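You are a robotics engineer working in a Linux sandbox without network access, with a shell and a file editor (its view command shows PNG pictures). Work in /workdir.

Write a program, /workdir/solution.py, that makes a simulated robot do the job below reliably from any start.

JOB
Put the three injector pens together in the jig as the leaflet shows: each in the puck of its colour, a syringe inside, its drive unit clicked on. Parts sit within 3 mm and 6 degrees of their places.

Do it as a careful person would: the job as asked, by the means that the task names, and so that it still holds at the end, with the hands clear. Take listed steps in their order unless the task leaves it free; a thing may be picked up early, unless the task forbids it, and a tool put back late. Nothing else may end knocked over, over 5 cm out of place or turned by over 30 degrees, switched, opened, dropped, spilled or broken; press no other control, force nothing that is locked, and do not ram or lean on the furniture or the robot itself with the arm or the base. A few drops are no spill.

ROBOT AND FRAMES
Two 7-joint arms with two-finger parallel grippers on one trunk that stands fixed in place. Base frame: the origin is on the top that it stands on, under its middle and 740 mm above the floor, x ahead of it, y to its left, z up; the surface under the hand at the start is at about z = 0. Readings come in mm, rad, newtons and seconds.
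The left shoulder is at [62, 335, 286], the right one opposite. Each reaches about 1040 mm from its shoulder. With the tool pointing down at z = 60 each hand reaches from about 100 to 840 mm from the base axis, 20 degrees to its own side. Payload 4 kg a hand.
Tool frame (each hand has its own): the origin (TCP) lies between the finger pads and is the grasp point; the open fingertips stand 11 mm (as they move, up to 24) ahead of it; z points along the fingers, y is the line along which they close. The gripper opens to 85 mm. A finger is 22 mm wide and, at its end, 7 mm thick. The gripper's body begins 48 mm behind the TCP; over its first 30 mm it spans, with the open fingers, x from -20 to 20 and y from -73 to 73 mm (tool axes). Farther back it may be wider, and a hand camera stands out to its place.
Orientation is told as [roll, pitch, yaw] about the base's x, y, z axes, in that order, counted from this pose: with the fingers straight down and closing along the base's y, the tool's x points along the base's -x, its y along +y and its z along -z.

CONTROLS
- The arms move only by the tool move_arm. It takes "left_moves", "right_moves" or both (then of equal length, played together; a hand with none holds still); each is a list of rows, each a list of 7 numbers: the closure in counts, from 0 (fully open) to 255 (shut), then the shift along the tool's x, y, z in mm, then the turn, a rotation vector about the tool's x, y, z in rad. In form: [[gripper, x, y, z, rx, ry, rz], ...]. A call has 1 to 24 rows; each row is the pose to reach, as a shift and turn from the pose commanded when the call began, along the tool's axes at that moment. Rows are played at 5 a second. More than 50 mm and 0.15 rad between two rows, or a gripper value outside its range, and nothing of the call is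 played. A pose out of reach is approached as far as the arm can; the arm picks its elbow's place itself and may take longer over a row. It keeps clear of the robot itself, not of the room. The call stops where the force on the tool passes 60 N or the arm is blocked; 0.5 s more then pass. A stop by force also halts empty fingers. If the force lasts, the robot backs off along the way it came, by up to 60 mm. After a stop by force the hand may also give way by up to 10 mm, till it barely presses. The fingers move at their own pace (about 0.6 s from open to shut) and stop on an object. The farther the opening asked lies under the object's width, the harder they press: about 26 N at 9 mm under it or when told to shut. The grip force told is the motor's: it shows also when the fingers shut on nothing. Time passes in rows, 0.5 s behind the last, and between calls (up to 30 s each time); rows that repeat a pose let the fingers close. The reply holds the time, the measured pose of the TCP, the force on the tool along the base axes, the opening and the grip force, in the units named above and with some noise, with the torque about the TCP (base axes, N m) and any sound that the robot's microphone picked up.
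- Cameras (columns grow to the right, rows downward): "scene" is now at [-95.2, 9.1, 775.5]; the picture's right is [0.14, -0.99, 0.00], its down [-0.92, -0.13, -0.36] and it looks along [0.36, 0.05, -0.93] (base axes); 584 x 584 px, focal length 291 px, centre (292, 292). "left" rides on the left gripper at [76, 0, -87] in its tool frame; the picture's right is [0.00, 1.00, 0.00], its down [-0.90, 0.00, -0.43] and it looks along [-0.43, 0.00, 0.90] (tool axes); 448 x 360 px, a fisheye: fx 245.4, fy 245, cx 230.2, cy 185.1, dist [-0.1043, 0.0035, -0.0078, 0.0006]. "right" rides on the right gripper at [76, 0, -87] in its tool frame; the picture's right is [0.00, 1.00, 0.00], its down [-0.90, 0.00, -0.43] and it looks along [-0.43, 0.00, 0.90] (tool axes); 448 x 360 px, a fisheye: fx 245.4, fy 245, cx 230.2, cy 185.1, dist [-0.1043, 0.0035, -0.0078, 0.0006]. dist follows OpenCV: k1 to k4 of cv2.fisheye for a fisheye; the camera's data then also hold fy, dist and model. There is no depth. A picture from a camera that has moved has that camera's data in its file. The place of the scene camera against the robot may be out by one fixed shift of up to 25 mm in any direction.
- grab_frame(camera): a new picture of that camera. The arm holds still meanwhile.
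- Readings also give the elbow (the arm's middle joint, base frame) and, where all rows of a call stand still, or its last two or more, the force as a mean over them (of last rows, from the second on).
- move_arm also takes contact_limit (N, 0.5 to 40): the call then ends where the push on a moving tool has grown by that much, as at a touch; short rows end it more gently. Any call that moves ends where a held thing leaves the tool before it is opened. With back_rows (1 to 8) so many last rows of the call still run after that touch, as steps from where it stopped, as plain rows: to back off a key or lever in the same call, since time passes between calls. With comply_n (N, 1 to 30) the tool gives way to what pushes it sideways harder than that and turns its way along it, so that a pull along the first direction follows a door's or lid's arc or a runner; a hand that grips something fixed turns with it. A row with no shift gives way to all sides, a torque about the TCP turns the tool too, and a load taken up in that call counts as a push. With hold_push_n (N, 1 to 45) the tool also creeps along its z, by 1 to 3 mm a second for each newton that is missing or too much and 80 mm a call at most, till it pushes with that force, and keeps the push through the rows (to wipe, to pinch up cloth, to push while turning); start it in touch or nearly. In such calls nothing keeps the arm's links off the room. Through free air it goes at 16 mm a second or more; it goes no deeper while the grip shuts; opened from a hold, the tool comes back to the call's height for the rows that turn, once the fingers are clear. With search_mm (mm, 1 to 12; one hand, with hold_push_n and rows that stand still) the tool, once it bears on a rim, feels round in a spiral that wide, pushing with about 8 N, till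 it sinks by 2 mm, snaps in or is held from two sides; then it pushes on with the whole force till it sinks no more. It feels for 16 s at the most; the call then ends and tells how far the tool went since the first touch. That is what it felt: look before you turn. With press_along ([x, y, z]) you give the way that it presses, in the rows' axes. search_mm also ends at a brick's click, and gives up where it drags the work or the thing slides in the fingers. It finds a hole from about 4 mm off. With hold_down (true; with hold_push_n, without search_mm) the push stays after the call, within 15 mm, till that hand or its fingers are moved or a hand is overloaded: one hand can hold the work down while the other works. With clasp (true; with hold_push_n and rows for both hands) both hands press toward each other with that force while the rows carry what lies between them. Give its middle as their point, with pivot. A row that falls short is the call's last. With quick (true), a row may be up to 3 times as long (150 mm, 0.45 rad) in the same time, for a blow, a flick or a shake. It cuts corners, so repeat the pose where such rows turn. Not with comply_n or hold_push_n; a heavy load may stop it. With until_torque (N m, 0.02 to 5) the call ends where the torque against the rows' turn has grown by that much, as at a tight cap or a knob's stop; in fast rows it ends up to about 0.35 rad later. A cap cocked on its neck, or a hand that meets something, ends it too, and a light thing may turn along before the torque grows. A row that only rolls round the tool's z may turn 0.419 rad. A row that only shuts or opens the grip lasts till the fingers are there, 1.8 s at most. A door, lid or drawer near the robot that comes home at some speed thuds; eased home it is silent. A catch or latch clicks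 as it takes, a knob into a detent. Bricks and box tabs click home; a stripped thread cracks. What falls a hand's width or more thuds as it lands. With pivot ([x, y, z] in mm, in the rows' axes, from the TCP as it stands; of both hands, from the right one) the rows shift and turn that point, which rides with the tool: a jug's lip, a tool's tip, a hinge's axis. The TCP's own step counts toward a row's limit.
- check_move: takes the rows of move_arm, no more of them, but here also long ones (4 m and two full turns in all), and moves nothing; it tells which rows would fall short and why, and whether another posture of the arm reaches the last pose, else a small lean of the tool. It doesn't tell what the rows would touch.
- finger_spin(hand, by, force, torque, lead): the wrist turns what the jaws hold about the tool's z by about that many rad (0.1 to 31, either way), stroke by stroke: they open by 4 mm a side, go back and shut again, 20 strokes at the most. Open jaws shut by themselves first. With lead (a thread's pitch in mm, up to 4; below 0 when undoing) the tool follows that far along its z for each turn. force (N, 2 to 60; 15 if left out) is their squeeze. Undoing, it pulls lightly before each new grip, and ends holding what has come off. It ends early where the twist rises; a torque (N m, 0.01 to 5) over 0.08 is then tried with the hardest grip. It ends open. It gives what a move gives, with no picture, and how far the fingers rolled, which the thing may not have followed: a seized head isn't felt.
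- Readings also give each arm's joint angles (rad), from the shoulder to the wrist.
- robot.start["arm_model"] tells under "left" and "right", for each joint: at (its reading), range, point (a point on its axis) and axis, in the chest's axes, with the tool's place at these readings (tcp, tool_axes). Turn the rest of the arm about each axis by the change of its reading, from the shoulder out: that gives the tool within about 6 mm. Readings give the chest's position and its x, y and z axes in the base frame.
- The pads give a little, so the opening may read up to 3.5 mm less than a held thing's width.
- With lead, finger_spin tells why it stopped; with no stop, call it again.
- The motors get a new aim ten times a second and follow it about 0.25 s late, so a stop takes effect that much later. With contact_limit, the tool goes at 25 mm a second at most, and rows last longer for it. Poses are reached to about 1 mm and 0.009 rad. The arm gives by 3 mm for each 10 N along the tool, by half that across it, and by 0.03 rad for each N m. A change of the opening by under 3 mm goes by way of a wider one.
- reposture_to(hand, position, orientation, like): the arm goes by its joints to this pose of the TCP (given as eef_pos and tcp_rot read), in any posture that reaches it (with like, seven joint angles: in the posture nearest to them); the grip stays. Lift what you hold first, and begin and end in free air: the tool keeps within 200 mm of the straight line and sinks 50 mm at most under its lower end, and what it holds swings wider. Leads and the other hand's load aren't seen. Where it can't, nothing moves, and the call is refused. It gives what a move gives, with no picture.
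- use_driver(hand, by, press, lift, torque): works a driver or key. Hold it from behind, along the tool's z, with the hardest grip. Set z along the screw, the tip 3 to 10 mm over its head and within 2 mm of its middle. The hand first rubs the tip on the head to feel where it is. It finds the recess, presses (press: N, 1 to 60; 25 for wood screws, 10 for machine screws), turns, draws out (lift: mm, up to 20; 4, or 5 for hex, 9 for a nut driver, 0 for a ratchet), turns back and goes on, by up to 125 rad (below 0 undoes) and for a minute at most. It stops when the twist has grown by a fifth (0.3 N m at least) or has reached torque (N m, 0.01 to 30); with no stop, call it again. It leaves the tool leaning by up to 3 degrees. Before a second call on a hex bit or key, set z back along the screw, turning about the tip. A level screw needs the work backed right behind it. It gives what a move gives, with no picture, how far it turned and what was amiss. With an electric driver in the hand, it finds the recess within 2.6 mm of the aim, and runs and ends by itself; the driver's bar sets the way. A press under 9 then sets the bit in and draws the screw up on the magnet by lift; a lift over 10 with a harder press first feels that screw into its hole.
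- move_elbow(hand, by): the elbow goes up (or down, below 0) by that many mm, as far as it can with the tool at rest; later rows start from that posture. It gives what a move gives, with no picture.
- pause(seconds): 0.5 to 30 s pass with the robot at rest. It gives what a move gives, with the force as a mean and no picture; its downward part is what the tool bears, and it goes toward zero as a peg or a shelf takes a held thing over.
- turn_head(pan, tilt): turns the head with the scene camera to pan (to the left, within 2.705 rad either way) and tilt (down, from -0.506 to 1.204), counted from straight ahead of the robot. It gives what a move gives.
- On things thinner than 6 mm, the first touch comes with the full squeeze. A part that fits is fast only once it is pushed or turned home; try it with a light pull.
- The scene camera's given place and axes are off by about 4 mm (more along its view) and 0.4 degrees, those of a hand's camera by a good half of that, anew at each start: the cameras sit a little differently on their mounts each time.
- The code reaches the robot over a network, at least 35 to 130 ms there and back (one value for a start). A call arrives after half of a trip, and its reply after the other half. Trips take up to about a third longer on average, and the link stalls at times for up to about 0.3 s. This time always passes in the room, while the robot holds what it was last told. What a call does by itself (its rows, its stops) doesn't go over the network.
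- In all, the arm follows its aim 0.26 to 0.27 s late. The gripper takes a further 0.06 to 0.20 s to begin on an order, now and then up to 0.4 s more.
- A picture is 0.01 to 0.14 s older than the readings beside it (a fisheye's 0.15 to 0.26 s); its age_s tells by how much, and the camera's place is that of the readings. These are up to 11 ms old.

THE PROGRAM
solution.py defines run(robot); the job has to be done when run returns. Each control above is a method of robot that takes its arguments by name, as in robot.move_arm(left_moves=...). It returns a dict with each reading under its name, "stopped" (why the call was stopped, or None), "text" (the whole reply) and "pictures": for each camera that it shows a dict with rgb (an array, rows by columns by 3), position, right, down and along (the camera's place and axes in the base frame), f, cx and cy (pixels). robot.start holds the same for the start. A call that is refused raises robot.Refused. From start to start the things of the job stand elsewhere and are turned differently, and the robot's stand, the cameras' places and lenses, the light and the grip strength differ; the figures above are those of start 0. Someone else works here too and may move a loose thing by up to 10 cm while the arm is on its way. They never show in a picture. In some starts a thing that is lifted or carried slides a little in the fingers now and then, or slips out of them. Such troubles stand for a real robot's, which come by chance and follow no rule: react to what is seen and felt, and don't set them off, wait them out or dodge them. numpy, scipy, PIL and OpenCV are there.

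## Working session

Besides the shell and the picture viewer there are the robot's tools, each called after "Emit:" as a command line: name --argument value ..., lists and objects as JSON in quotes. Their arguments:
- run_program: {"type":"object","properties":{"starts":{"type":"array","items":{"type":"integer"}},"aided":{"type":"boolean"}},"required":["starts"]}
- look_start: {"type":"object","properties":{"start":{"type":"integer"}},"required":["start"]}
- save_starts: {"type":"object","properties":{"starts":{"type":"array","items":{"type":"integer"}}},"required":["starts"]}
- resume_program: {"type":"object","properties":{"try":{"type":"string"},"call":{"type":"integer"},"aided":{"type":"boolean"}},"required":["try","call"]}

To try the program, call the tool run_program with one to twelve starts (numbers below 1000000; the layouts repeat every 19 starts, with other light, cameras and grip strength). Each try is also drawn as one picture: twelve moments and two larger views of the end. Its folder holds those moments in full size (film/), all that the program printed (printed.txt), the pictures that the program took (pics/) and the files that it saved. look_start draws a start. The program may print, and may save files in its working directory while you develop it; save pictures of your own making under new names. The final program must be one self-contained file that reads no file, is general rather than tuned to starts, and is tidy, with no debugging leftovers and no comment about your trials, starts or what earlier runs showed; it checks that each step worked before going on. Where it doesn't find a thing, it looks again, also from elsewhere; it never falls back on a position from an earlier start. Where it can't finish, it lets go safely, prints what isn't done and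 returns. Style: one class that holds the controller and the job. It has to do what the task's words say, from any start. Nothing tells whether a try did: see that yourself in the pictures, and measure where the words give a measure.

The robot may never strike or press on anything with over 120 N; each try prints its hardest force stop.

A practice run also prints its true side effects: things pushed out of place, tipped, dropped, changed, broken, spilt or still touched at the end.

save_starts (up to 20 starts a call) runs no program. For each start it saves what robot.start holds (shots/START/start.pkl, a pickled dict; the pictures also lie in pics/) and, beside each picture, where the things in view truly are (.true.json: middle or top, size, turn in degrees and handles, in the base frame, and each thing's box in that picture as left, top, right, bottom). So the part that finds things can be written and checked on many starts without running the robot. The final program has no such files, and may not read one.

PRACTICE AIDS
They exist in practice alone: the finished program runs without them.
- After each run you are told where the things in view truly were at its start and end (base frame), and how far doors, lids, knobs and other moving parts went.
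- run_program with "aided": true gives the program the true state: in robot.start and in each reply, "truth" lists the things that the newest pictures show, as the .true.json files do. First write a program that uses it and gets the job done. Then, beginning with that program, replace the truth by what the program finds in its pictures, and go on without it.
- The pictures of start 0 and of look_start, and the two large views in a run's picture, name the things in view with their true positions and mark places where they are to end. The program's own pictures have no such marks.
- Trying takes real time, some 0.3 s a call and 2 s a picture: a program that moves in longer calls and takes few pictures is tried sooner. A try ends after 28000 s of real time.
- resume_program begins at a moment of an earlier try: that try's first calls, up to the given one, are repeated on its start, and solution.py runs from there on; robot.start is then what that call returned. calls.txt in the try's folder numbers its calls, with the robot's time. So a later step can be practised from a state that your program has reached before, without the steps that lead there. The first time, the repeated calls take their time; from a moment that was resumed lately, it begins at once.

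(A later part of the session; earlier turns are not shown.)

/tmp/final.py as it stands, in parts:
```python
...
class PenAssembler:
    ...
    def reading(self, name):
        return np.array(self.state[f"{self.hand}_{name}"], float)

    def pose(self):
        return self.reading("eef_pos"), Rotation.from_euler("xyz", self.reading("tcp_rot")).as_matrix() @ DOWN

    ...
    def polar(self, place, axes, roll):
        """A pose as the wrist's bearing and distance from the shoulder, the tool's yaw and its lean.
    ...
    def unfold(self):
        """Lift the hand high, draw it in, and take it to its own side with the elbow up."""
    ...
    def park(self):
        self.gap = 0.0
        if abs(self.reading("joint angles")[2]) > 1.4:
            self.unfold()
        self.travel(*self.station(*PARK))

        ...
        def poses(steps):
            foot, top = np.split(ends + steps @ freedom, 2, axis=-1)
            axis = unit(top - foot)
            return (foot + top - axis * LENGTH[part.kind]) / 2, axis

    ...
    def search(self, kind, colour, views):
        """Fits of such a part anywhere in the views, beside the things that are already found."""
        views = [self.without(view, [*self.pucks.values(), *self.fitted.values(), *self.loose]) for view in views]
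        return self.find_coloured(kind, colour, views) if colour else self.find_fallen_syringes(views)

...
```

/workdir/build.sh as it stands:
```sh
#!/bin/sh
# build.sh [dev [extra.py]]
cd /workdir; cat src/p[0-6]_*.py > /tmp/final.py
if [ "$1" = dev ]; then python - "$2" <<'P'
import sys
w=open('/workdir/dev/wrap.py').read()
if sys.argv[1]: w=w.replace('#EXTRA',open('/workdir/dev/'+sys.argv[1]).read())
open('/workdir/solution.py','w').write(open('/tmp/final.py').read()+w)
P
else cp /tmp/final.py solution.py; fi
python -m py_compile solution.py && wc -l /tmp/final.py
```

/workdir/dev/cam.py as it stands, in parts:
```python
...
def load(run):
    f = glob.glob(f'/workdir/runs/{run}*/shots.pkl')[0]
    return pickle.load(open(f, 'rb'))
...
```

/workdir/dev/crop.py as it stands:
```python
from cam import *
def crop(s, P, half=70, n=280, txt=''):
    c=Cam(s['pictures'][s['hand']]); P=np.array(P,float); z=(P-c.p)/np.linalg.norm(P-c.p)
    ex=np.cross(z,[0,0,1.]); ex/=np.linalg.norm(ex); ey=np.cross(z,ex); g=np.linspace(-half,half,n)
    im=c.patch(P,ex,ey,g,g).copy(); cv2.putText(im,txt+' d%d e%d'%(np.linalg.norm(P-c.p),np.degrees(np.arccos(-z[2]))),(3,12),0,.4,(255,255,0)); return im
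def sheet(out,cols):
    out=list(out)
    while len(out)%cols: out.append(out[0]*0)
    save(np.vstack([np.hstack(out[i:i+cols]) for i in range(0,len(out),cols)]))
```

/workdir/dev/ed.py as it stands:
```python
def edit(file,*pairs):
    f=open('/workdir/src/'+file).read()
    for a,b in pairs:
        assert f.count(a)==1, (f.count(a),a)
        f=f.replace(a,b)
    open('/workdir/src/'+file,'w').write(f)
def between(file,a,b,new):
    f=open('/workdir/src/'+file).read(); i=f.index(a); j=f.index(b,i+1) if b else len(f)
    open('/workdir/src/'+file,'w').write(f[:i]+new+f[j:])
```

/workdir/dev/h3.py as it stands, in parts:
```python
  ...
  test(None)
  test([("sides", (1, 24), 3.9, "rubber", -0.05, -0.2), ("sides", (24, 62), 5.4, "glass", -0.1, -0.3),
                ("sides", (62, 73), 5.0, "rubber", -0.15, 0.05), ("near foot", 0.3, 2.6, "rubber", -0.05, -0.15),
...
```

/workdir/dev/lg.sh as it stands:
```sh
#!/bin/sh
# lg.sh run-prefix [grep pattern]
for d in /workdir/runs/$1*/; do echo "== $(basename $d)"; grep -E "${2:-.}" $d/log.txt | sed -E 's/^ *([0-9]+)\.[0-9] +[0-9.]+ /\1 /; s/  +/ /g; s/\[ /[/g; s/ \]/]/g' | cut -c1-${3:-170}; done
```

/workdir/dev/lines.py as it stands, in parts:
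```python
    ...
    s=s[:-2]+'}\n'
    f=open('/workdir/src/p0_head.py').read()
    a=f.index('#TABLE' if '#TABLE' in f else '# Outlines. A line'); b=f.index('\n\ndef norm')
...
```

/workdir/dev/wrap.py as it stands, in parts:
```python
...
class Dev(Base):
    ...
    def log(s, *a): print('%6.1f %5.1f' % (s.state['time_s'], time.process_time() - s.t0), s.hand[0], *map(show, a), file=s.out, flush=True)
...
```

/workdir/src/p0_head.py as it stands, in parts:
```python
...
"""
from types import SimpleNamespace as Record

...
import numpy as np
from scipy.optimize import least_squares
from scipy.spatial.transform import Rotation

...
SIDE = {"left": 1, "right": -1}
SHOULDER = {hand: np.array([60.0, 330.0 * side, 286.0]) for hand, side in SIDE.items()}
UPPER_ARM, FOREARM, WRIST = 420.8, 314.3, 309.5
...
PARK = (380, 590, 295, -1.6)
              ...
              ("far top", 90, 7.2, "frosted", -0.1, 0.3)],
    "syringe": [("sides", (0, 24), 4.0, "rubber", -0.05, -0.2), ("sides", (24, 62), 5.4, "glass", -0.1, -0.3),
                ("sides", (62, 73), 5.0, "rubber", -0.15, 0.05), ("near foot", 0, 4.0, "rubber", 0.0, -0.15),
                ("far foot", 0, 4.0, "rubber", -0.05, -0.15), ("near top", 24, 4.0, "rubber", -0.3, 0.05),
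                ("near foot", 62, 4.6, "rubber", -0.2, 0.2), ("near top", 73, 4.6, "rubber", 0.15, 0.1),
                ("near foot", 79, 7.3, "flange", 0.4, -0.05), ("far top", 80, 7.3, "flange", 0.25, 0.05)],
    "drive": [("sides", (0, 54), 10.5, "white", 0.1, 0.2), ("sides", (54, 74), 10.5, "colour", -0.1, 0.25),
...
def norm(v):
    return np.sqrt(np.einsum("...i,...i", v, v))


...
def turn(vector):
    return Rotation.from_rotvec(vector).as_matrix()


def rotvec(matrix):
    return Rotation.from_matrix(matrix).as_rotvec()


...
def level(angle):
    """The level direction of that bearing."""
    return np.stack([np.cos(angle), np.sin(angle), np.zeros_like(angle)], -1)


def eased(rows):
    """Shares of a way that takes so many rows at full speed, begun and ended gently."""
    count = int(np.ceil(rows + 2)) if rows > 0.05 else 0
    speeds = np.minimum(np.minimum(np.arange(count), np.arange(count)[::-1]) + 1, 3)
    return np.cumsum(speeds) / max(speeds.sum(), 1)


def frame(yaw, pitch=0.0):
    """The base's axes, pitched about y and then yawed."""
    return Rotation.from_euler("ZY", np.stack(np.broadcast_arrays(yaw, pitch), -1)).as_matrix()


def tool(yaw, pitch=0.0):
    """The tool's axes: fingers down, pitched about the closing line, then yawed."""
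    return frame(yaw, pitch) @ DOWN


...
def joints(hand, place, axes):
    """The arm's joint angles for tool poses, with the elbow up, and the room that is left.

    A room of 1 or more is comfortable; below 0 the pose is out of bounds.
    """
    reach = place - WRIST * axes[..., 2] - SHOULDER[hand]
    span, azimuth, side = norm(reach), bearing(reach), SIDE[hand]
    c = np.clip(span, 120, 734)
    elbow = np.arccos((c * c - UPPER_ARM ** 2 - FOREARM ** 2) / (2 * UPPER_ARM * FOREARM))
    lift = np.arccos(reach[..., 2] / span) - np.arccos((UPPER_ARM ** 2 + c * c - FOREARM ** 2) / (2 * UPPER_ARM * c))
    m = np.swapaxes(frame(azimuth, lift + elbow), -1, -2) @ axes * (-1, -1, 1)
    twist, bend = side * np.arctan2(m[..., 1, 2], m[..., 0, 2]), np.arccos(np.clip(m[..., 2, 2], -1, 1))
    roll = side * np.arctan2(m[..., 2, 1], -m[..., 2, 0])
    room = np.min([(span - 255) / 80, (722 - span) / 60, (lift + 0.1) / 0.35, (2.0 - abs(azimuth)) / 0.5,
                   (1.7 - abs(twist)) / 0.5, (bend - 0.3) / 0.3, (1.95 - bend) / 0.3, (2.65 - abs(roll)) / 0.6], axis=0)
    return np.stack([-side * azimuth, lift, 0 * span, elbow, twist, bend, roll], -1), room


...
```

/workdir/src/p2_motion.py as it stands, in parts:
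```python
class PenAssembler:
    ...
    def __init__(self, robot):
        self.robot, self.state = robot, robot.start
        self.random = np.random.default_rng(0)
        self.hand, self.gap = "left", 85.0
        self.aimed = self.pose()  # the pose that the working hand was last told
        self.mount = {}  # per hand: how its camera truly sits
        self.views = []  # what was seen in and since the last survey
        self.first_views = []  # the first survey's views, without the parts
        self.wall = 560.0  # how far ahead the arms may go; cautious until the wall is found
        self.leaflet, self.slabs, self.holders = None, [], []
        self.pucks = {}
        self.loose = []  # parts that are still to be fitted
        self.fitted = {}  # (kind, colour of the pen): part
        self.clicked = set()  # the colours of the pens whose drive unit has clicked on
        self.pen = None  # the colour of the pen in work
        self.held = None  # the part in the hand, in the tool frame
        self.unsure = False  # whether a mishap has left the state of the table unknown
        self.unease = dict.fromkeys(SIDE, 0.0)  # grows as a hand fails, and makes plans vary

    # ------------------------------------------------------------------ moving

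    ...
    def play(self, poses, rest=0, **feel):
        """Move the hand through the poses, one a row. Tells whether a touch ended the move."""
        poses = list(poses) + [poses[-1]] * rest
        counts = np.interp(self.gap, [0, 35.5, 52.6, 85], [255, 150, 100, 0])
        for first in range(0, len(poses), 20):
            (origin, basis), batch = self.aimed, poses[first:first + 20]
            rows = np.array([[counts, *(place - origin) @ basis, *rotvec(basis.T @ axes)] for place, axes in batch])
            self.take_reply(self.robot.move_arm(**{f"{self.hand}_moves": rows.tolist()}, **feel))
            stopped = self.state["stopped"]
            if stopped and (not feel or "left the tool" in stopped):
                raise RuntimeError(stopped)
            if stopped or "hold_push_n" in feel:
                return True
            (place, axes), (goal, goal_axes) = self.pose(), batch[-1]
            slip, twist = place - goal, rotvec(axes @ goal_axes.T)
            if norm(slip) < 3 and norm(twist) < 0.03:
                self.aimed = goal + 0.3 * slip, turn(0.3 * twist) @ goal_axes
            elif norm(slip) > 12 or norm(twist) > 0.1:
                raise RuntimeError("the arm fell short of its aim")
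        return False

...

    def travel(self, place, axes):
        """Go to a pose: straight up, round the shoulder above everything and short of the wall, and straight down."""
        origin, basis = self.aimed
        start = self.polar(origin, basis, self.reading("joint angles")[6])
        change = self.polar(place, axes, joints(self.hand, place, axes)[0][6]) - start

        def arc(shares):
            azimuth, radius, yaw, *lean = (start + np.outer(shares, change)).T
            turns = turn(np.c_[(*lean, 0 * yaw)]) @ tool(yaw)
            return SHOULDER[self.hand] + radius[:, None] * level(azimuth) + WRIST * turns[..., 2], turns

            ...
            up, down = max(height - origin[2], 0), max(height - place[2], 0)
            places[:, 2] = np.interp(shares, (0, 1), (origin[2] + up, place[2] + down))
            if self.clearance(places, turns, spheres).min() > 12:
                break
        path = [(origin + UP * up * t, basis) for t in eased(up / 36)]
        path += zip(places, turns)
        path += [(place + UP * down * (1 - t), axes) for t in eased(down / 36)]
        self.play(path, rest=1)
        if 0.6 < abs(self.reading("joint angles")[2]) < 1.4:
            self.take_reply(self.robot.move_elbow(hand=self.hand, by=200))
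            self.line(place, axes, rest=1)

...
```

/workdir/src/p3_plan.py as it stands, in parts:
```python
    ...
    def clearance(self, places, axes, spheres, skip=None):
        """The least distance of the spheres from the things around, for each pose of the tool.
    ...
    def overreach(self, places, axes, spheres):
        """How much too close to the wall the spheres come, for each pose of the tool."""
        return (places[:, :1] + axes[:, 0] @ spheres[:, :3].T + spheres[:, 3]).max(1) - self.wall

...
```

```bash
cd /workdir; grep -l check_move dev/*.py runs/*/calls.txt 2>/dev/null | head; grep -h -i -E "would|fall short|falls short" runs/00[1-9]*/printed.txt runs/00*/log.txt 2>/dev/null | cut -c1-400 | head -20; dev/lg.sh '022' 'play failed|>> .*(robot|reach|short)' 260 | head -60
```

```text
== 022_start11
636 l >> left hand out of reach, approached as far as the arm can: row 14 (row 14: the arm would meet the other arm; short by 3.0 mm and 0.0 rad)
636 l play failed 35 from [148.1 -161.3 226.1] to [414.2 -392.8 111.8] at [238.3 -254.4 412.5] q [1.7 0.9 -0.1 1.2 0.8 1.7 -2.4] [1.7 0.8 0. 0.7 0.9 1.8 -1.6] want [1.5 0.9 0. 0.5 0.8 1.5 -1.2]
1426 l >> left hand out of reach, approached as far as the arm can: row 8 (row 8: the arm would meet the robot's body; short by 7.0 mm and 0.0 rad)
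1426 l play failed 69 from [135. -100.1 225.4] to [318.6 5. 237.3] at [134.1 -100.6 410.9] q [1.8 0.8 -0.1 1.3 0.7 1.8 -2.6] [1.9 0.7 0.3 1. 0.6 2. -2.1] want [1.5 0.6 0. 0.7 0.5 2. -1.2]
1428 l >> left hand out of reach, approached as far as the arm can: row 2 (row 2: the arm would meet the robot's body; short by 4.0 mm and 0.0 rad)
1428 l play failed 48 from [134. -100.6 412.3] to [438.8 260. 100.4] at [133.9 -100.7 410.3] q [1.9 0.7 0.3 1. 0.6 2. -2.1] [1.9 0.7 0.3 1. 0.6 2. -2.1] want [0.8 0.4 0. 1.1 0.3 1.2 -1.9]
1430 l >> left hand out of reach, approached as far as the arm can: row 2 (row 2: the arm would meet the robot's body; short by 6.0 mm and 0.0 rad)
1430 l play failed 45 from [133.9 -100.7 412.4] to [414.5 287. 100.4] at [133.9 -100.7 410.3] q [1.9 0.7 0.3 1. 0.6 2. -2.1] [1.9 0.7 0.3 1. 0.6 2. -2.1] want [0.7 0.5 0. 0.9 0. 1.6 -1.5]
1432 l >> left hand out of reach, approached as far as the arm can: row 2 (row 2: the arm would meet the robot's body; short by 6.0 mm and 0.0 rad)
1432 l play failed 53 from [133.9 -100.7 412.3] to [244.6 409.1 100.4] at [133.9 -100.7 410.3] q [1.9 0.7 0.3 1. 0.6 2. -2.1] [1.9 0.7 0.3 1. 0.6 2. -2.1] want [0.7 0.4 0. 1.1 0.2 1.4 -1.5]
1434 l >> left hand out of reach, approached as far as the arm can: row 2 (row 2: the arm would meet the robot's body; short by 5.0 mm and 0.0 rad)
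1434 l play failed 48 from [133.9 -100.7 412.1] to [429.1 260.7 100.4] at [133.9 -100.7 410.3] q [1.9 0.7 0.3 1. 0.6 2. -2.1] [1.9 0.7 0.3 1. 0.6 2. -2.1] want [0.8 0.4 0. 1.1 0.2 1.3 -1.8]
1436 l >> left hand out of reach, approached as far as the arm can: row 2 (row 2: the arm would meet the robot's body; short by 5.0 mm and 0.0 rad)
1436 l play failed 53 from [133.9 -100.7 411.9] to [448.6 363.5 100.4] at [134.2 -100.7 411.6] q [1.9 0.7 0.3 1. 0.6 2. -2.1] [1.9 0.7 0.3 1. 0.6 2.1 -2.1] want [0.8 0.4 0. 1.2 0.4 1.2 -2.]
1439 l >> left hand out of reach, approached as far as the arm can: row 2 (row 2: the arm would meet the robot's body; short by 4.0 mm and 0.0 rad)
1439 l play failed 53 from [134.2 -100.7 412.9] to [433.6 363.5 100.4] at [134.2 -100.7 411.5] q [1.9 0.7 0.3 1. 0.6 2.1 -2.1] [1.9 0.7 0.3 1. 0.6 2.1 -2.1] want [0.8 0.4 0. 1.2 0.4 1.2 -2.]
1441 l >> left hand out of reach, approached as far as the arm can: row 2 (row 2: the arm would meet the robot's body; short by 4.0 mm and 0.0 rad)
1441 l play failed 55 from [134.2 -100.7 412.9] to [378.8 425. 100.4] at [134.2 -100.7 411.5] q [1.9 0.7 0.3 1. 0.6 2.1 -2.1] [1.9 0.7 0.3 1. 0.6 2.1 -2.1] want [0.8 0.4 0. 1.2 0.4 1.2 -1.9]
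1443 l >> left hand out of reach, approached as far as the arm can: row 2 (row 2: the arm would meet the robot's body; short by 5.0 mm and 0.0 rad)
1443 l play failed 50 from [134.2 -100.7 413.1] to [404.4 350.4 100.4] at [134.2 -100.7 411.5] q [1.9 0.7 0.3 1. 0.6 2.1 -2.1] [1.9 0.7 0.3 1. 0.6 2.1 -2.1] want [0.7 0.5 0. 1. 0.2 1.4 -1.7]
1446 l >> left hand out of reach, approached as far as the arm can: row 2 (row 2: the arm would meet the robot's body; short by 5.0 mm and 0.0 rad)
1446 l play failed 48 from [134.2 -100.7 413.2] to [439.6 334.1 100.4] at [134.2 -100.7 411.5] q [1.9 0.7 0.3 1. 0.6 2.1 -2.1] [1.9 0.7 0.3 1. 0.6 2.1 -2.1] want [0.7 0.5 0. 0.9 0.1 1.5 -1.6]
1448 l >> left hand out of reach, approached as far as the arm can: row 2 (row 2: the arm would meet the robot's body; short by 4.0 mm and 0.0 rad)
1448 l play failed 53 from [134.2 -100.7 412.9] to [423.8 395. 100.4] at [134.2 -100.7 411.5] q [1.9 0.7 0.3 1. 0.6 2.1 -2.1] [1.9 0.7 0.3 1. 0.6 2.1 -2.1] want [0.8 0.4 0. 1.1 0.4 1.2 -1.9]
1450 l >> left hand out of reach, approached as far as the arm can: row 2 (row 2: the arm would meet the robot's body; short by 4.0 mm and 0.0 rad)
1450 l play failed 48 from [134.2 -100.7 413.] to [414.1 275.7 100.4] at [134.2 -100.7 411.5] q [1.9 0.7 0.3 1. 0.6 2.1 -2.1] [1.9 0.7 0.3 1. 0.6 2.1 -2.1] want [0.7 0.4 0. 1.1 0.2 1.3 -1.8]
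1452 l >> left hand out of reach, approached as far as the arm can: row 2 (row 2: the arm would meet the robot's body; short by 5.0 mm and 0.0 rad)
1452 l play failed 51 from [134.2 -100.7 413.] to [459.1 380.7 100.4] at [134.2 -100.7 411.5] q [1.9 0.7 0.3 1. 0.6 2.1 -2.1] [1.9 0.7 0.3 1. 0.6 2.1 -2.1] want [0.8 0.5 0. 1. 0.3 1.3 -1.8]
1455 l >> left hand out of reach, approached as far as the arm can: row 2 (row 2: the arm would meet the robot's body; short by 5.0 mm and 0.0 rad)
1455 l play failed 47 from [134.2 -100.7 413.2] to [439.6 319.1 100.4] at [134.2 -100.7 411.5] q [1.9 0.7 0.3 1. 0.6 2.1 -2.1] [1.9 0.7 0.3 1. 0.6 2.1 -2.1] want [0.7 0.5 0. 0.9 0.1 1.5 -1.6]
1459 l >> left hand out of reach, approached as far as the arm can: row 2 (row 2: the arm would meet the robot's body; short by 3.0 mm and 0.0 rad)
1459 l play failed 45 from [134.2 -100.7 412.7] to [406.2 365. 100.4] at [134.2 -100.7 411.5] q [1.9 0.7 0.3 1. 0.6 2.1 -2.1] [1.9 0.7 0.3 1. 0.6 2.1 -2.1] want [1. 0.4 0. 1.2 0.6 1.9 -0.4]
== 022_start13
863 r play failed 1 from [242. -107. 180.9] to [242. -107. 180.9] at [243.8 -107.3 188.6] q [0.2 0.8 -0. 1.8 -0.6 1.7 -0.3] [0.2 0.8 -0. 1.8 -0.6 1.6 -0.3] want [0.3 0.8 0. 1.8 -0.6 1.6 -0.3]
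1035 r >> right hand out of reach, approached as far as the arm can: row 1 (row 1: joint 4 at its end (1 is at the shoulder); short by 27.0 mm and 0.052 rad)
1035 r play failed 49 from [379.8 -590.8 296.] to [218.9 322.1 138.9] at [253.6 303.2 296.4] q [-0.3 0.3 0.5 1.6 -0.1 1.3 -0.7] [1.3 1.1 -1.1 0. 1.1 2. 0.1] want [0.2 0.3 0. 1.5 -0. 1.3 -0.4]
1188 r >> right hand out of reach, approached as far as the arm can: row 19 (row 19: joint 4 at its end (1 is at the shoulder); short by 5.0 mm and 0.017 rad)
1188 r play failed 48 from [379.6 -589.5 295.4] to [217.5 319.7 136.2] at [255.8 301.5 300.3] q [-0.2 0.3 0.6 1.6 -0.2 1.3 -0.7] [1.3 1.1 -0.2 0.1 0.1 2. -0.] want [0.3 0.3 0. 1.5 0. 1.3 -0.5]
== 022_start14
344 r >> right hand out of reach, approached as far as the arm can: row 1 (row 1: the arm would meet the other arm; short by 8.0 mm and 0.052 rad)
344 r play failed 2 from [311.8 92.5 132.5] to [313.8 100.7 142.8] at [310.2 87.2 127.1] q [1.4 1. -0.2 1.4 0.8 1.6 -2.6] [1.4 1. -0.2 1.3 0.8 1.6 -2.6] want [1.4 1. 0. 1.1 0.6 1.7 -2.5]
352 r >> right hand out of reach, approached as far as the arm can: row 15 (row 15: the arm would meet the robot's body; short by 5.0 mm and 0.0 rad)
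352 r play failed 27 from [311.1 87.7 226.4] to [146.4 133.4 110.8] at [162. 131.2 412.9] q [1.4 0.9 -0.2 1.3 0.8 1.7 -2.4] [1.9 0.7 0.4 0.8 0.6 2.1 -1.9] want [1.8 0.8 0. 1.1 0.7 1.9 -2.3]
== 022_start2
== 022_start5
667 l >> left hand out of reach, approached as far as the arm can: row 4 (row 4: the arm would meet the robot's body; short by 3.0 mm and 0.14 rad)
667 l play failed 67 from [120.2 -159.6 148.] to [76.1 -168.2 87.5] at [102.1 -172.8 414.6] q [1.1 0.7 -0.5 1.6 0.4 1. 1.7] [1.9 0.7 0.6 0.6 0.1 2.1 -0.8] want [1.5 0.5 0. 0.8 0.1 1.9 1.1]
879 l >> left hand out of reach, approached as far as the arm can: row 4 (row 4: the arm would meet the robot's body; short by 3.0 mm and 0.14 rad)
879 l play failed 67 from [119.9 -159.8 148.2] to [75.6 -168.4 87.5] at [102.8 -173.1 414.1] q [1.2 0.6 -0.4 1.6 0.3 1. 1.8] [1.9 0.7 0.5 0.6 0.2 2.1 -0.8] want [1.5 0.5 0. 0.8 0.1 1.9 1.1]
1091 l >> left hand out of reach, approached as far as the arm can: row 5 (row 5: the arm would meet the robot's body; short by 2.0 mm and 0.122 rad)
1091 l play failed 68 from [118.5 -162.3 148.1] to [77. -168.3 88.9] at [100.5 -172.2 414.7] q [1.3 0.6 -0.3 1.6 0.2 1. 2.] [1.9 0.7 0.6 0.6 0.1 2. -0.8] want [1.5 0.5 0. 0.8 0.1 1.9 1.3]
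1301 l >> left hand out of reach, approached as far as the arm can: row 2 (row 2: the arm would meet the robot's body; short by 2.0 mm and 0.105 rad)
1301 l play failed 66 from [120.4 -156.3 147.3] to [75.6 -168.6 87.] at [104.2 -172.9 414.1] q [1.2 0.6 -0.3 1.6 0.2 1. 1.6] [1.9 0.7 0.6 0.6 0.1 2. -0.8] want [1.5 0.5 0. 0.8 0.2 1.9 0.9]
1430 l >> left hand out of reach, approached as far as the arm can: row 1 (row 1: the arm would meet the robot's body; short by 1.0 mm and 0.052 rad)
1430 l play failed 66 from [120.8 -155.8 147.7] to [75.4 -168.7 85.8] at [105.7 -172.1 413.9] q [1.1 0.7 -0.6 1.6 0.4 1. 1.4] [1.9 0.7 0.6 0.6 0.1 2. -0.7] want [1.5 0.5 0. 0.8 0.2 1.9 0.9]
1546 l >> left hand out of reach, approached as far as the arm can: row 5 (row 5: the arm would meet the robot's body; short by 7.0 mm and 0.105 rad)
1546 l play failed 42 from [118.7 -162.7 148.1] to [74.7 -168.9 85.5] at [104.8 -174.9 411.] q [1.2 0.7 -0.4 1.6 0.3 1. 1.9] [1.9 0.7 0.6 0.6 0.2 2.1 1.6] want [1.7 0.7 0. 0.7 0.4 2. 1.6]
1747 l >> left hand out of reach, approached as far as the arm can: row 5 (row 5: the arm would meet the robot's body; short by 1.0 mm and 0.07 rad)
1747 l play failed 61 from [109.8 -153.4 185.2] to [79.1 -166.6 87.3] at [85.8 -167.2 412.8] q [1.1 0.6 -0.6 1.6 0.4 1.1 1.2] [1.9 0.7 0.5 0.6 0.1 2. -1.5] want [1.6 0.5 0. 0.9 0.1 1.8 0.6]
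```

```bash
cd /workdir; cat > dev/x_chk.py <<'P'
def assemble(s):
    for hand in SIDE:
        s.hand = hand; s.aimed = s.pose(); s.unfold(); s.park()
    rng = np.random.default_rng(1); R = []
    for n in range(700):
        s.hand = hand = ('left', 'right')[n % 2]; origin, basis = s.pose(); side = SIDE[hand]
        while True:
            place = np.array([rng.uniform(60, 560), side * (rng.uniform(-450, 100) if rng.random() < 0.7 else rng.uniform(100, 560)), rng.uniform(20, 330)])
            axes = turn(level(rng.uniform(0, 6.3)) * rng.uniform(0, 1.0)) @ tool(rng.uniform(0, 6.3))
            q, room = joints(hand, place, axes)
            if -0.1 < room and (room < 1.2 or rng.random() < 0.3): break
        start = s.polar(origin, basis, s.reading("joint angles")[6]); change = s.polar(place, axes, q[6]) - start
        t = np.linspace(0, 1, 13)[1:]
        azimuth, radius, yaw, *lean = (start + np.outer(t, change)).T
        turns = turn(np.c_[(*lean, 0 * yaw)]) @ tool(yaw); places = SHOULDER[hand] + radius[:, None] * level(azimuth) + WRIST * turns[..., 2]
        places[:, 2] = origin[2] + t * (place[2] - origin[2])
        rows = [[255, *(p - origin) @ basis, *rotvec(basis.T @ a)] for p, a in zip(places, turns)]
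        try: r = s.robot.check_move(**{f'{hand}_moves': np.array(rows).tolist()})
        except s.robot.Refused as e: r = {'text': 'REFUSED ' + str(e)}
        if n < 6: s.log(repr({k: v for k, v in r.items() if k != 'pictures'})[:1500])
        R.append((hand, places, turns, r['text'], r.get('stopped')))
    pickle.dump(R, open('chk.pkl', 'wb'))
Dev.assemble = assemble
P
./build.sh dev x_chk.py
```

```text
1432 /tmp/final.py
```

Emit:
run_program --starts '[0]'

```text
start 0: the program ran to its end; ended at 59 s after 709 calls; force stops 0; side effects: none; picture: runs/023_start0/film.png
truly, at the start (base frame, mm): orange pen shell middle [286.0, 232.0, 57.0], turned 111.0 degrees; filled pen syringe middle [326.0, 322.0, 52.0], turned 111.0 degrees; teal pen shell middle [221.0, 206.0, 57.0], turned 111.0 degrees; filled pen syringe middle [261.0, 297.0, 52.0], turned 111.0 degrees; purple pen shell middle [352.0, 257.0, 57.0], turned 111.0 degrees; filled pen syringe middle [196.0, 271.0, 52.0], turned 111.0 degrees; orange drive unit middle [151.0, -21.0, 37.0], turned 106.0 degrees; teal drive unit middle [251.0, -147.0, 37.0], turned 139.0 degrees; purple drive unit middle [302.0, -98.0, 47.0], turned 151.0 degrees; leaflet middle [530.0, -5.0, 133.0], turned -92.0 degrees; drive unit board middle [300.0, -230.0, 12.0], turned -90.0 degrees; shell board middle [274.0, 264.0, 24.0], turned -69.0 degrees
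truly, at the end (base frame, mm): orange pen shell middle [286.0, 232.0, 57.0], turned 111.0 degrees; filled pen syringe middle [326.0, 322.0, 52.0], turned 111.0 degrees; teal pen shell middle [221.0, 206.0, 57.0], turned 111.0 degrees; filled pen syringe middle [261.0, 297.0, 52.0], turned 111.0 degrees; purple pen shell middle [352.0, 257.0, 57.0], turned 111.0 degrees; filled pen syringe middle [196.0, 271.0, 52.0], turned 111.0 degrees; orange drive unit middle [151.0, -21.0, 37.0], turned 106.0 degrees; teal drive unit middle [251.0, -147.0, 37.0], turned 139.0 degrees; purple drive unit middle [302.0, -98.0, 47.0], turned 151.0 degrees; test vial middle [370.0, 803.0, 39.0], turned 90.0 degrees; test vial middle [305.0, 803.0, 39.0], turned 90.0 degrees; spacer sleeve middle [260.0, -795.0, 35.0], turned 90.0 degrees; test vial middle [240.0, 803.0, 39.0], turned 90.0 degrees; spacer sleeve middle [205.0, -795.0, 35.0], turned 90.0 degrees; test vial middle [370.0, 865.0, 39.0], turned 90.0 degrees; test vial middle [305.0, 865.0, 39.0], turned 90.0 degrees
```

```bash
cd /workdir; cut -c1-900 runs/023_start0/log.txt | head -12; python - <<'P'
import pickle,re,collections
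R=pickle.load(open('runs/023_start0/chk.pkl','rb'))
c=collections.Counter(re.sub(r'[-\d.]+','#',r[3])[:260] for r in R)
for k,v in c.most_common(14): print(v,k)
P
```

```text
  22.4   0.0 l {'stopped': None, 'text': 'every row is in reach', 'every row is in reach': ''}
  22.4   0.0 r {'stopped': None, 'text': 'right hand would fall short: row 11, 12 (row 11: joint 6, 7 at its end (1 is at the shoulder); short by 20.0 mm and 1.501 rad; another posture of the arm reaches the last pose)', 'right hand would fall short': 'row 11, 12 (row 11: joint 6, 7 at its end (1 is at the shoulder); short by 20.0 mm and 1.501 rad; another posture of the arm reaches the last pose)'}
  22.4   0.1 l {'stopped': None, 'text': 'every row is in reach', 'every row is in reach': ''}
  22.4   0.1 r {'stopped': None, 'text': 'right hand would fall short: row 7, 8, 9, 10, 11 (row 7: joint 7 at its end (1 is at the shoulder); short by 17.0 mm and 1.065 rad; another posture of the arm reaches the last pose)', 'right hand would fall short': 'row 7, 8, 9, 10, 11 (row 7: joint 7 at its end (1 is at the shoulder); short by 17.0 mm and 1.065 rad; another posture of the arm reaches the last pose)'}
  22.4   0.1 l {'stopped': None, 'text': 'every row is in reach', 'every row is in reach': ''}
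  22.4   0.1 r {'stopped': None, 'text': 'every row is in reach', 'every row is in reach': ''}
  22.4   3.8 r END 0
457 every row is in reach
18 left hand would fall short: row #, #, # (row #: joint #, # at its end (# is at the shoulder); short by # mm and # rad; another posture of the arm reaches the last pose)
14 right hand would fall short: row #, #, # (row #: joint #, # at its end (# is at the shoulder); short by # mm and # rad; another posture of the arm reaches the last pose)
12 right hand would fall short: row #, #, #, # (row #: joint #, # at its end (# is at the shoulder); short by # mm and # rad; another posture of the arm reaches the last pose)
12 right hand would fall short: row #, #, #, #, # (row #: joint #, # at its end (# is at the shoulder); short by # mm and # rad; another posture of the arm reaches the last pose)
11 left hand would fall short: row #, #, #, #, # (row #: joint #, # at its end (# is at the shoulder); short by # mm and # rad; another posture of the arm reaches the last pose)
10 left hand would fall short: row #, #, #, # (row #: joint #, # at its end (# is at the shoulder); short by # mm and # rad; another posture of the arm reaches the last pose)
9 right hand would fall short: row #, # (row #: joint #, # at its end (# is at the shoulder); short by # mm and # rad; another posture of the arm reaches the last pose)
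9 left hand would fall short: row #, # (row #: joint #, # at its end (# is at the shoulder); short by # mm and # rad; another posture of the arm reaches the last pose)
9 left hand would fall short: row #, #, #, #, # (row #: joint # at its end (# is at the shoulder); short by # mm and # rad; another posture of the arm reaches the last pose)
8 right hand would fall short: row #, #, #, # (row #: joint # at its end (# is at the shoulder); short by # mm and # rad; another posture of the arm reaches the last pose)
7 right hand would fall short: row # (row #: the arm would meet the robot's body; short by # mm and # rad; another posture of the arm reaches the last pose)
5 left hand would fall short: row #, #, # (row #: joint # at its end (# is at the shoulder); short by # mm and # rad; another posture of the arm reaches the last pose)
5 left hand would fall short: row # (row #: joint # at its end (# is at the shoulder); short by # mm and # rad; another posture of the arm reaches the last pose)
```

```bash
cd /workdir; cat > dev/c1.py <<'P'
import sys; sys.path.insert(0,'dev')
from off import *
import re
R=pickle.load(open('runs/023_start0/chk.pkl','rb'))
np.set_printoptions(precision=2)
G=[];B=[]
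for hand,P,A,txt,_ in R:
    b=tool(PARK[3]*SIDE[hand]); rv=np.array([rotvec(b.T@a) for a in A]); jump=np.r_[0,norm(np.diff(rv,axis=0))]>2
    n=jump.argmax() if jump.any() else 12
    m=re.search(r'\(row (\d+): ([^;]*); short by ([\d.]+) mm and ([\d.]+)',txt); f=int(m[1])-1 if m else 12
    q,room=joints(hand,P,A); W=P-WRIST*A[...,2]; M=np.array([1,SIDE[hand],1])
    for i in range(min(n,f)): G.append((q[i],room[i],P[i]*M,W[i]*M))
    if f<n: B.append((q[f],room[f],P[f]*M,W[f]*M,m[2][:28],m[3],m[4]))
pickle.dump((G,B),open('/tmp/gb.pkl','wb'))
print(len(G),len(B))
for q,r,p,w,why,a,b in sorted(B,key=lambda x:(x[4],x[0][0])): print(q,'%.2f'%r,p.round().astype(int),w.round().astype(int),why[-14:],a,b)
P
python dev/c1.py | cut -c1-130
```

```text
7504 19
[ 1.44  0.95  0.    1.1   0.07  1.16 -0.36] 1.12 [ 158 -265   78] [ 142 -286  386] meet the other 5.0 0.017
[ 1.45  0.83  0.    1.35  0.06  0.94 -0.12] 1.09 [ 143 -238   81] [ 127 -234  390] meet the other 7.0 0.017
[ 1.46  0.96  0.    0.73  0.29  1.46 -1.33] 0.57 [ 221 -311  193] [ 135 -323  490] meet the other 61.0 0.087
[ 1.46  1.06  0.    0.74  0.11  1.95 -2.22] -0.00 [ 147 -159  169] [ 135 -338  421] meet the other 56.0 0.052
[ 1.5   0.93  0.    1.08  0.83  1.18 -1.88] 0.99 [ 314 -300  175] [ 101 -290  400] meet the other 7.0 0.017
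[ 1.51  0.83  0.    0.66  0.01  1.49 -1.21] 0.44 [ 106 -343  286] [ 100 -294  592] meet the other 40.0 0.052
[ 1.52  1.05  0.    1.18  0.46  1.63 -2.56] 0.14 [221 -91  96] [  93 -282  303] meet the other 60.0 0.052
[ 1.52  0.6   0.    1.26  0.13  1.06 -1.14] 0.96 [ 125 -274  240] [  87 -209  540] meet the other 35.0 0.07
[ 1.54  0.81  0.    1.11  0.02  1.17 -0.13] 0.92 [  86 -284  159] [  80 -269  468] meet the other 77.0 0.157
[ 1.54  0.7   0.    1.32 -0.03  1.27 -0.11] 0.92 [  65 -176  164] [  76 -224  469] meet the other 44.0 0.105
[ 1.57  0.8   0.    0.67  0.07  1.57 -0.83] 0.45 [  84 -316  302] [  61 -285  609] meet the other 79.0 0.14
[ 1.57  0.93  0.    0.97  0.28  1.01 -0.23] 0.85 [ 129 -378  143] [  58 -304  436] meet the other 81.0 0.192
[ 1.6   0.67  0.    1.46  1.13  0.55 -1.89] 0.81 [ 188 -388  251] [  46 -197  450] meet the other 33.0 0.07
[ 1.61  0.58  0.    1.59  0.38  0.54 -1.43] 0.77 [  93 -298  191] [  39 -159  462] meet the other 71.0 0.14
[ 1.63  1.02  0.    1.17  0.29  1.77 -0.48] 0.59 [123 -72 125] [  22 -284  327] meet the other 98.0 0.227
[ 1.86  0.68  0.    1.5   0.85  1.1  -2.35] 0.27 [ 104 -242  204] [ -91 -171  434] meet the other 56.0 0.087
[ 1.02  0.94  0.    2.52  0.49  0.59 -0.63] -0.09 [139 356  38] [188 124 236] meet the robot 13.0 0.07
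[ 1.43  1.31  0.    0.44 -0.01  1.47 -2.23] 0.07 [ 155 -353   29] [ 164 -378  337] meet the robot 15.0 0.0
[ 1.55  0.74  0.    1.38  0.07  0.98 -1.57] 0.91 [  93 -233  124] [  74 -221  433] meet the robot 17.0 0.017
```

```bash
cd /workdir; cat > dev/c2.py <<'P'
import sys; sys.path.insert(0,'dev')
from off import *
G,B=pickle.load(open('/tmp/gb.pkl','rb'))
np.set_printoptions(precision=2)
def feats(L):
    q=np.array([x[0] for x in L]); W=np.array([x[3] for x in L]); P=np.array([x[2] for x in L])
    s=np.array([60,-330,286.]); e=np.array([157,-408,687.])
    t=np.clip((W-s)@(e-s)/((e-s)@(e-s)),-1,1); d=norm(W-s-t[:,None]*(e-s))
    return q[:,0],d,norm((W-s)[:,:2]),norm((W-(100,-330,0))[:,:2]),np.array([x[1] for x in L]),W,P
g=feats(G); b=feats(B)
for k in range(4): print('bad',np.sort(b[k]).round(2 if k==0 else 0)); print('good',np.sort(g[k])[::-1][:40] if k==0 else np.sort(g[k])[:40].round())
i=np.argsort(-g[0])[:25]
for k in i: print(G[k][0],g[5][k].round(),g[6][k].round(),g[2][k].round())
P
python dev/c2.py | cut -c1-200
```

```text
bad [1.02 1.43 1.44 1.45 1.46 1.46 1.5  1.51 1.52 1.52 1.54 1.54 1.55 1.57 1.57 1.6  1.61 1.63 1.86]
good [1.81 1.81 1.77 1.65 1.65 1.65 1.64 1.62 1.6  1.6  1.59 1.59 1.58 1.57 1.56 1.53 1.53 1.51 1.5  1.5  1.49 1.49 1.47 1.46 1.46 1.46 1.45 1.45 1.45 1.44 1.44 1.44 1.43 1.43 1.43 1.42 1.42
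 1.42 1.42 1.41]
bad [ 46.  53.  59.  63.  64.  69.  85.  95.  96.  98. 123. 126. 136. 141. 168. 169. 208. 253. 463.]
good [ 79. 101. 102. 102. 113. 113. 116. 121. 125. 136. 137. 138. 140. 140. 140. 141. 146. 150. 150. 150. 151. 152. 160. 161. 161. 165. 166. 169. 170. 171. 172. 174. 178. 179. 179. 181. 181.
 186. 187. 188.]
bad [ 26.  45.  54.  57.  59.  60.  64.  75.  76.  92. 108. 110. 114. 117. 124. 134. 172. 220. 471.]
good [100. 103. 107. 108. 112. 122. 125. 128. 134. 139. 141. 144. 146. 152. 152. 153. 154. 155. 155. 155. 160. 161. 163. 164. 169. 172. 173. 173. 174. 174. 176. 177. 178. 178. 181. 185. 187.
 187. 188. 189.]
bad [ 35.  36.  36.  40.  49.  49.  59.  60.  64.  80.  90.  99. 109. 113. 122. 144. 181. 249. 462.]
good [ 73.  76.  77.  82.  88.  91. 100. 101. 102. 108. 109. 109. 112. 115. 115. 115. 116. 123. 124. 129. 134. 138. 139. 141. 146. 147. 147. 150. 151. 151. 152. 153. 153. 156. 159. 161. 161.
 161. 161. 162.]
[ 1.81  0.33  0.    2.31  0.63  0.71 -0.8 ] [ -9.  51. 408.] [113.  52. 124.] 388.0
[ 1.81  0.63  0.    1.5   0.98  1.4  -1.67] [ -61. -171.  459.] [ 196. -185.  287.] 200.0
[ 1.77  0.66  0.    1.61  0.82  0.95 -1.88] [ -37. -159.  414.] [ 139. -219.  167.] 196.0
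[ 1.65  0.82  0.    1.99  0.1   1.08 -0.73] [ 26. -78. 275.] [ 71. 128.  49.] 254.0
[ 1.65  0.64  0.    1.51  0.82  0.97 -2.28] [  18. -182.  454.] [ 200. -249.  212.] 153.0
[ 1.65  0.17  0.    1.95  0.25  0.77 -1.18] [ 34.  -7. 537.] [ 81. -92. 243.] 324.0
[ 1.64  0.77  0.    1.85  0.29  0.84 -1.76] [  27. -119.  315.] [100. -36.  26.] 213.0
[ 1.62 -0.07  0.    2.51  1.11  0.49 -1.18] [ 52. 158. 466.] [178.  25. 216.] 488.0
[ 1.6   0.59  0.    1.5   0.98  1.24 -1.69] [  45. -177.  480.] [ 287. -190.  288.] 154.0
[ 1.6   0.4   0.    1.51  0.08  1.32 -1.56] [  48. -131.  567.] [  74. -103.  260.] 199.0
[ 1.59  0.6   0.    1.73  1.15  1.05 -1.38] [  53. -135.  419.] [ 297. -178.  234.] 195.0
[ 1.59  0.29  0.    2.25  0.6   0.69 -0.81] [ 55.  32. 428.] [167.  32. 140.] 362.0
[ 1.58  0.33  0.    1.88  0.59  1.15 -0.58] [ 55. -58. 499.] [213. -23. 235.] 272.0
[ 1.57  0.45  0.    1.54  0.9   1.2  -0.97] [  62. -141.  537.] [ 289. -170.  328.] 189.0
[ 1.56  0.62  0.    1.62  0.77  0.85 -1.83] [  64. -161.  434.] [ 227. -217.  177.] 169.0
[ 1.53  0.61  0.    1.07  0.01  1.48 -1.29] [  80. -224.  595.] [  83. -218.  286.] 108.0
[ 1.53  0.69  0.    1.62  0.2   1.6  -2.42] [  82. -170.  401.] [135.  42. 181.] 161.0
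[ 1.51  0.05  0.    2.46  0.43  1.02 -1.69] [ 72. 124. 453.] [176. 227. 180.] 454.0
[ 1.5   0.13  0.    2.27  1.24  1.06 -1.13] [ 78.  65. 472.] [335.  45. 301.] 396.0
[ 1.5   0.44  0.    1.26 -0.04  1.46 -2.3 ] [  97. -161.  624.] [  83. -155.  315.] 173.0
[ 1.49  0.27  0.    1.68  0.16  1.79 -1.3 ] [ 92. -73. 577.] [125. 101. 323.] 259.0
[ 1.49  0.42  0.    1.44  0.43  1.24 -1.54] [  98. -142.  579.] [ 220. -154.  295.] 191.0
[ 1.47  0.43  0.    1.75  0.5   0.5  -1.39] [ 105. -101.  490.] [ 192. -241.  228.] 233.0
[ 1.46  0.74  0.    1.12  0.22  1.68 -2.59] [ 122. -251.  509.] [ 176. -129.  229.] 100.0
[ 1.46  0.74  0.    1.99  0.23  1.09 -0.84] [105. -78. 308.] [147. 115.  69.] 256.0
```

```bash
cd /workdir; cp -r src dev/src_v3; python - <<'P'
import sys; sys.path.insert(0,'dev')
from ed import *
edit('p0_head.py',
('from scipy.optimize import least_squares\nfrom scipy.spatial.transform import Rotation','from scipy.interpolate import interp1d\nfrom scipy.optimize import least_squares\nfrom scipy.spatial.transform import Rotation, Slerp'),
('from types import SimpleNamespace as Record','from itertools import product\nfrom types import SimpleNamespace as Record'),
('''[("sides", (0, 24), 4.0, "rubber", -0.05, -0.2)''','''[("sides", (1, 24), 3.9, "rubber", -0.05, -0.2)'''),
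('("near foot", 0, 4.0, "rubber", 0.0, -0.15)','("near foot", 0.3, 2.5, "rubber", -0.05, -0.15)'),
('''("far foot", 0, 4.0, "rubber", -0.05, -0.15), ("near top", 24, 4.0, "rubber", -0.3, 0.05),
                ("near foot", 62, 4.6, "rubber", -0.2, 0.2), ("near top", 73, 4.6, "rubber", 0.15, 0.1),
                ("near foot", 79, 7.3, "flange", 0.4, -0.05), ("far top", 80, 7.3, "flange", 0.25, 0.05)],''',
'''("far foot", 0.3, 2.5, "rubber", -0.05, -0.15), ("near top", 24, 4.0, "rubber", -0.3, 0.05),
                ("far top", 24, 3.8, "rubber", -0.3, 0.05), ("near foot", 62.3, 4.2, "rubber", -0.2, 0.2),
                ("near top", 73, 4.6, "rubber", 0.15, 0.1), ("near foot", 79, 7.3, "flange", 0.4, -0.05),
                ("far top", 80, 7.3, "flange", 0.25, 0.05)],'''),
('''    room = np.min([(span - 255) / 80, (722 - span) / 60, (lift + 0.1) / 0.35, (2.0 - abs(azimuth)) / 0.5,
                   (1.7 - abs(twist)) / 0.5, (bend - 0.3) / 0.3, (1.95 - bend) / 0.3, (2.65 - abs(roll)) / 0.6], axis=0)''',
'''    from_other_arm = norm((reach + SHOULDER[hand] * (0, 2, 0))[..., :2])
    room = np.min([(span - 255) / 80, (722 - span) / 60, (lift + 0.1) / 0.35, (1.85 - abs(side * azimuth - 0.15)) / 0.4,
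                   (1.7 - abs(twist)) / 0.5, (bend - 0.3) / 0.3, (1.95 - bend) / 0.3, (2.65 - abs(roll)) / 0.6,
                   (from_other_arm - 135) / 60], axis=0)'''),
)
between('p0_head.py','def eased(rows):','def frame(','''def paced(places, turns):
    """Poses along a way, one for each row of a move that begins and ends gently."""
    turns = Rotation.from_matrix(turns)
    steps = np.maximum(norm(np.diff(places, axis=0)) / 38, (turns[1:] * turns[:-1].inv()).magnitude() / 0.115)
    rows = np.r_[0, np.cumsum(steps + 1e-6)]
    if rows[-1] < 0.05:
        return []
    count = np.arange(np.ceil(rows[-1]) + 2)
    way = np.cumsum(np.minimum(np.minimum(count, count[::-1]) + 1, 3))
    known, wanted = rows / rows[-1], way / way[-1]
    return list(zip(interp1d(known, places, axis=0)(wanted), Slerp(known, turns)(wanted).as_matrix()))


''')
between('p2_motion.py' if False else 'p2_motion.py','    def travel(self','        if 0.6 < abs','''    def arc(self, place, axes, spheres, lift, pull, righting):
        """A way round the shoulder, above the things on the table, from over the hand to over a pose.

        It is that much higher than need be, and in its middle that much nearer to the robot and more erect.
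        """
        origin, basis = self.aimed
        start = self.polar(origin, basis, self.reading("joint angles")[6])
        azimuth, radius, yaw, *lean = np.linspace(start, self.polar(place, axes, joints(self.hand, place, axes)[0][6]), 25).T
        hump = np.minimum(3 - abs(np.linspace(-3, 3, 25)), 2)[:, None] / 2
        turns = turn(np.c_[(*lean, 0 * yaw)] * (1 - righting * hump)) @ tool(yaw)
        places = SHOULDER[self.hand] + radius[:, None] * level(azimuth) + WRIST * turns[..., 2] - pull * hump * X
        height = 118 + lift - (turns[:, 2] @ spheres[:, :3].T - spheres[:, 3]).min()
        places[:, 2] = np.linspace(max(origin[2], height), max(place[2], height), 25)
        return places, turns

    def best_arc(self, place, axes):
        """The arc to a pose that leaves the most room in the arm and around the hand for the least detour."""
        spheres, best = self.spheres(), Record(cost=np.inf)
        for lift, pull, righting in product((0, 25, 55, 100, 160), (0, 60, 130, 220, -60), (0, 0.8)):
            cost = lift / 100 + abs(pull) / 100 + righting + self.unease[self.hand] * self.random.random()
            if cost < best.cost:
                places, turns = self.arc(place, axes, spheres, lift, pull, righting)
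                clear = np.minimum(self.clearance(places, turns, spheres), 10 - self.overreach(places, turns, spheres))
                margins = np.array([clear / 14, joints(self.hand, places, turns)[1] / 0.4])
                cost += 5 * (np.maximum(1 - margins, 0) ** 2).sum()
                if cost < best.cost:
                    best = Record(cost=cost, places=places, turns=turns, margins=margins)
        if (best.margins.min(1) < np.minimum(best.margins[:, 0], 0) - 0.3).any():
            self.shunned.append(place - WRIST * axes[:, 2])
            raise RuntimeError("no free way for the arm")
        return best.places, best.turns

    def travel(self, place, axes):
        """Go to a pose: straight up, along an arc, and straight down."""
        (origin, basis), (places, turns) = self.aimed, self.best_arc(place, axes)
        path = paced([origin, places[0]], [basis, basis]) + paced(places, turns) + paced([places[-1], place], [axes, axes])
        self.play(path or [(place, axes)], rest=1)
''')
edit('p2_motion.py' if False else 'p2_motion.py',
('''        self.unease = dict.fromkeys(SIDE, 0.0)  # grows as a hand fails, and makes plans vary
''' if 'grows as a hand' in open('src/p2_motion.py').read() else 'XXXX','''        self.unease = dict.fromkeys(SIDE, 0.0)  # grows as a hand fails, and makes plans vary
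        self.shunned = []  # places of the wrist that could not be reached
'''),
('''            if stopped and (not feel or "left the tool" in stopped):
                raise RuntimeError(stopped)
            if stopped or "hold_push_n" in feel:
                return True
''','''            if stopped and "left the tool" in stopped:
                raise RuntimeError(stopped)
            if feel and (stopped or "hold_push_n" in feel):
                return True
'''),
('''            if norm(slip) < 3 and norm(twist) < 0.03:
                self.aimed = goal + 0.3 * slip, turn(0.3 * twist) @ goal_axes
            elif norm(slip) > 12 or norm(twist) > 0.1:
                raise RuntimeError("the arm fell short of its aim")
''','''            if stopped or norm(slip) > 12 or norm(twist) > 0.1:
                self.shunned.append(poses[-1][0] - WRIST * poses[-1][1][:, 2])
                raise RuntimeError(stopped or "the arm fell short of its aim")
            if norm(slip) < 3 and norm(twist) < 0.03:
                self.aimed = goal + 0.3 * slip, turn(0.3 * twist) @ goal_axes
'''))
P
grep -n "def \|^class" src/p1* src/p2* | head -8; tail -3 src/p1*
```

```text
src/p1_camera.py:3:def project(view, points):
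src/p1_camera.py:12:def sample(image, pixels):
src/p1_camera.py:16:def tones(rgb):
src/p1_camera.py:22:def likeness(tone, look):
src/p2_motion.py:3:class PenAssembler:
src/p2_motion.py:9:    def __init__(self, robot):
src/p2_motion.py:31:    def reading(self, name):
src/p2_motion.py:34:    def pose(self):
CELL = 2.5
TABLE = np.stack(np.meshgrid(np.arange(20, 780, CELL), np.arange(-590, 590, CELL), [0.0]), -1)[:, :, 0]
SLIDING = np.array([[1.0, 0, 0, 1, 0, 0], [0, 1, 0, 0, 1, 0]])  # the freedom of a thing that stands
```

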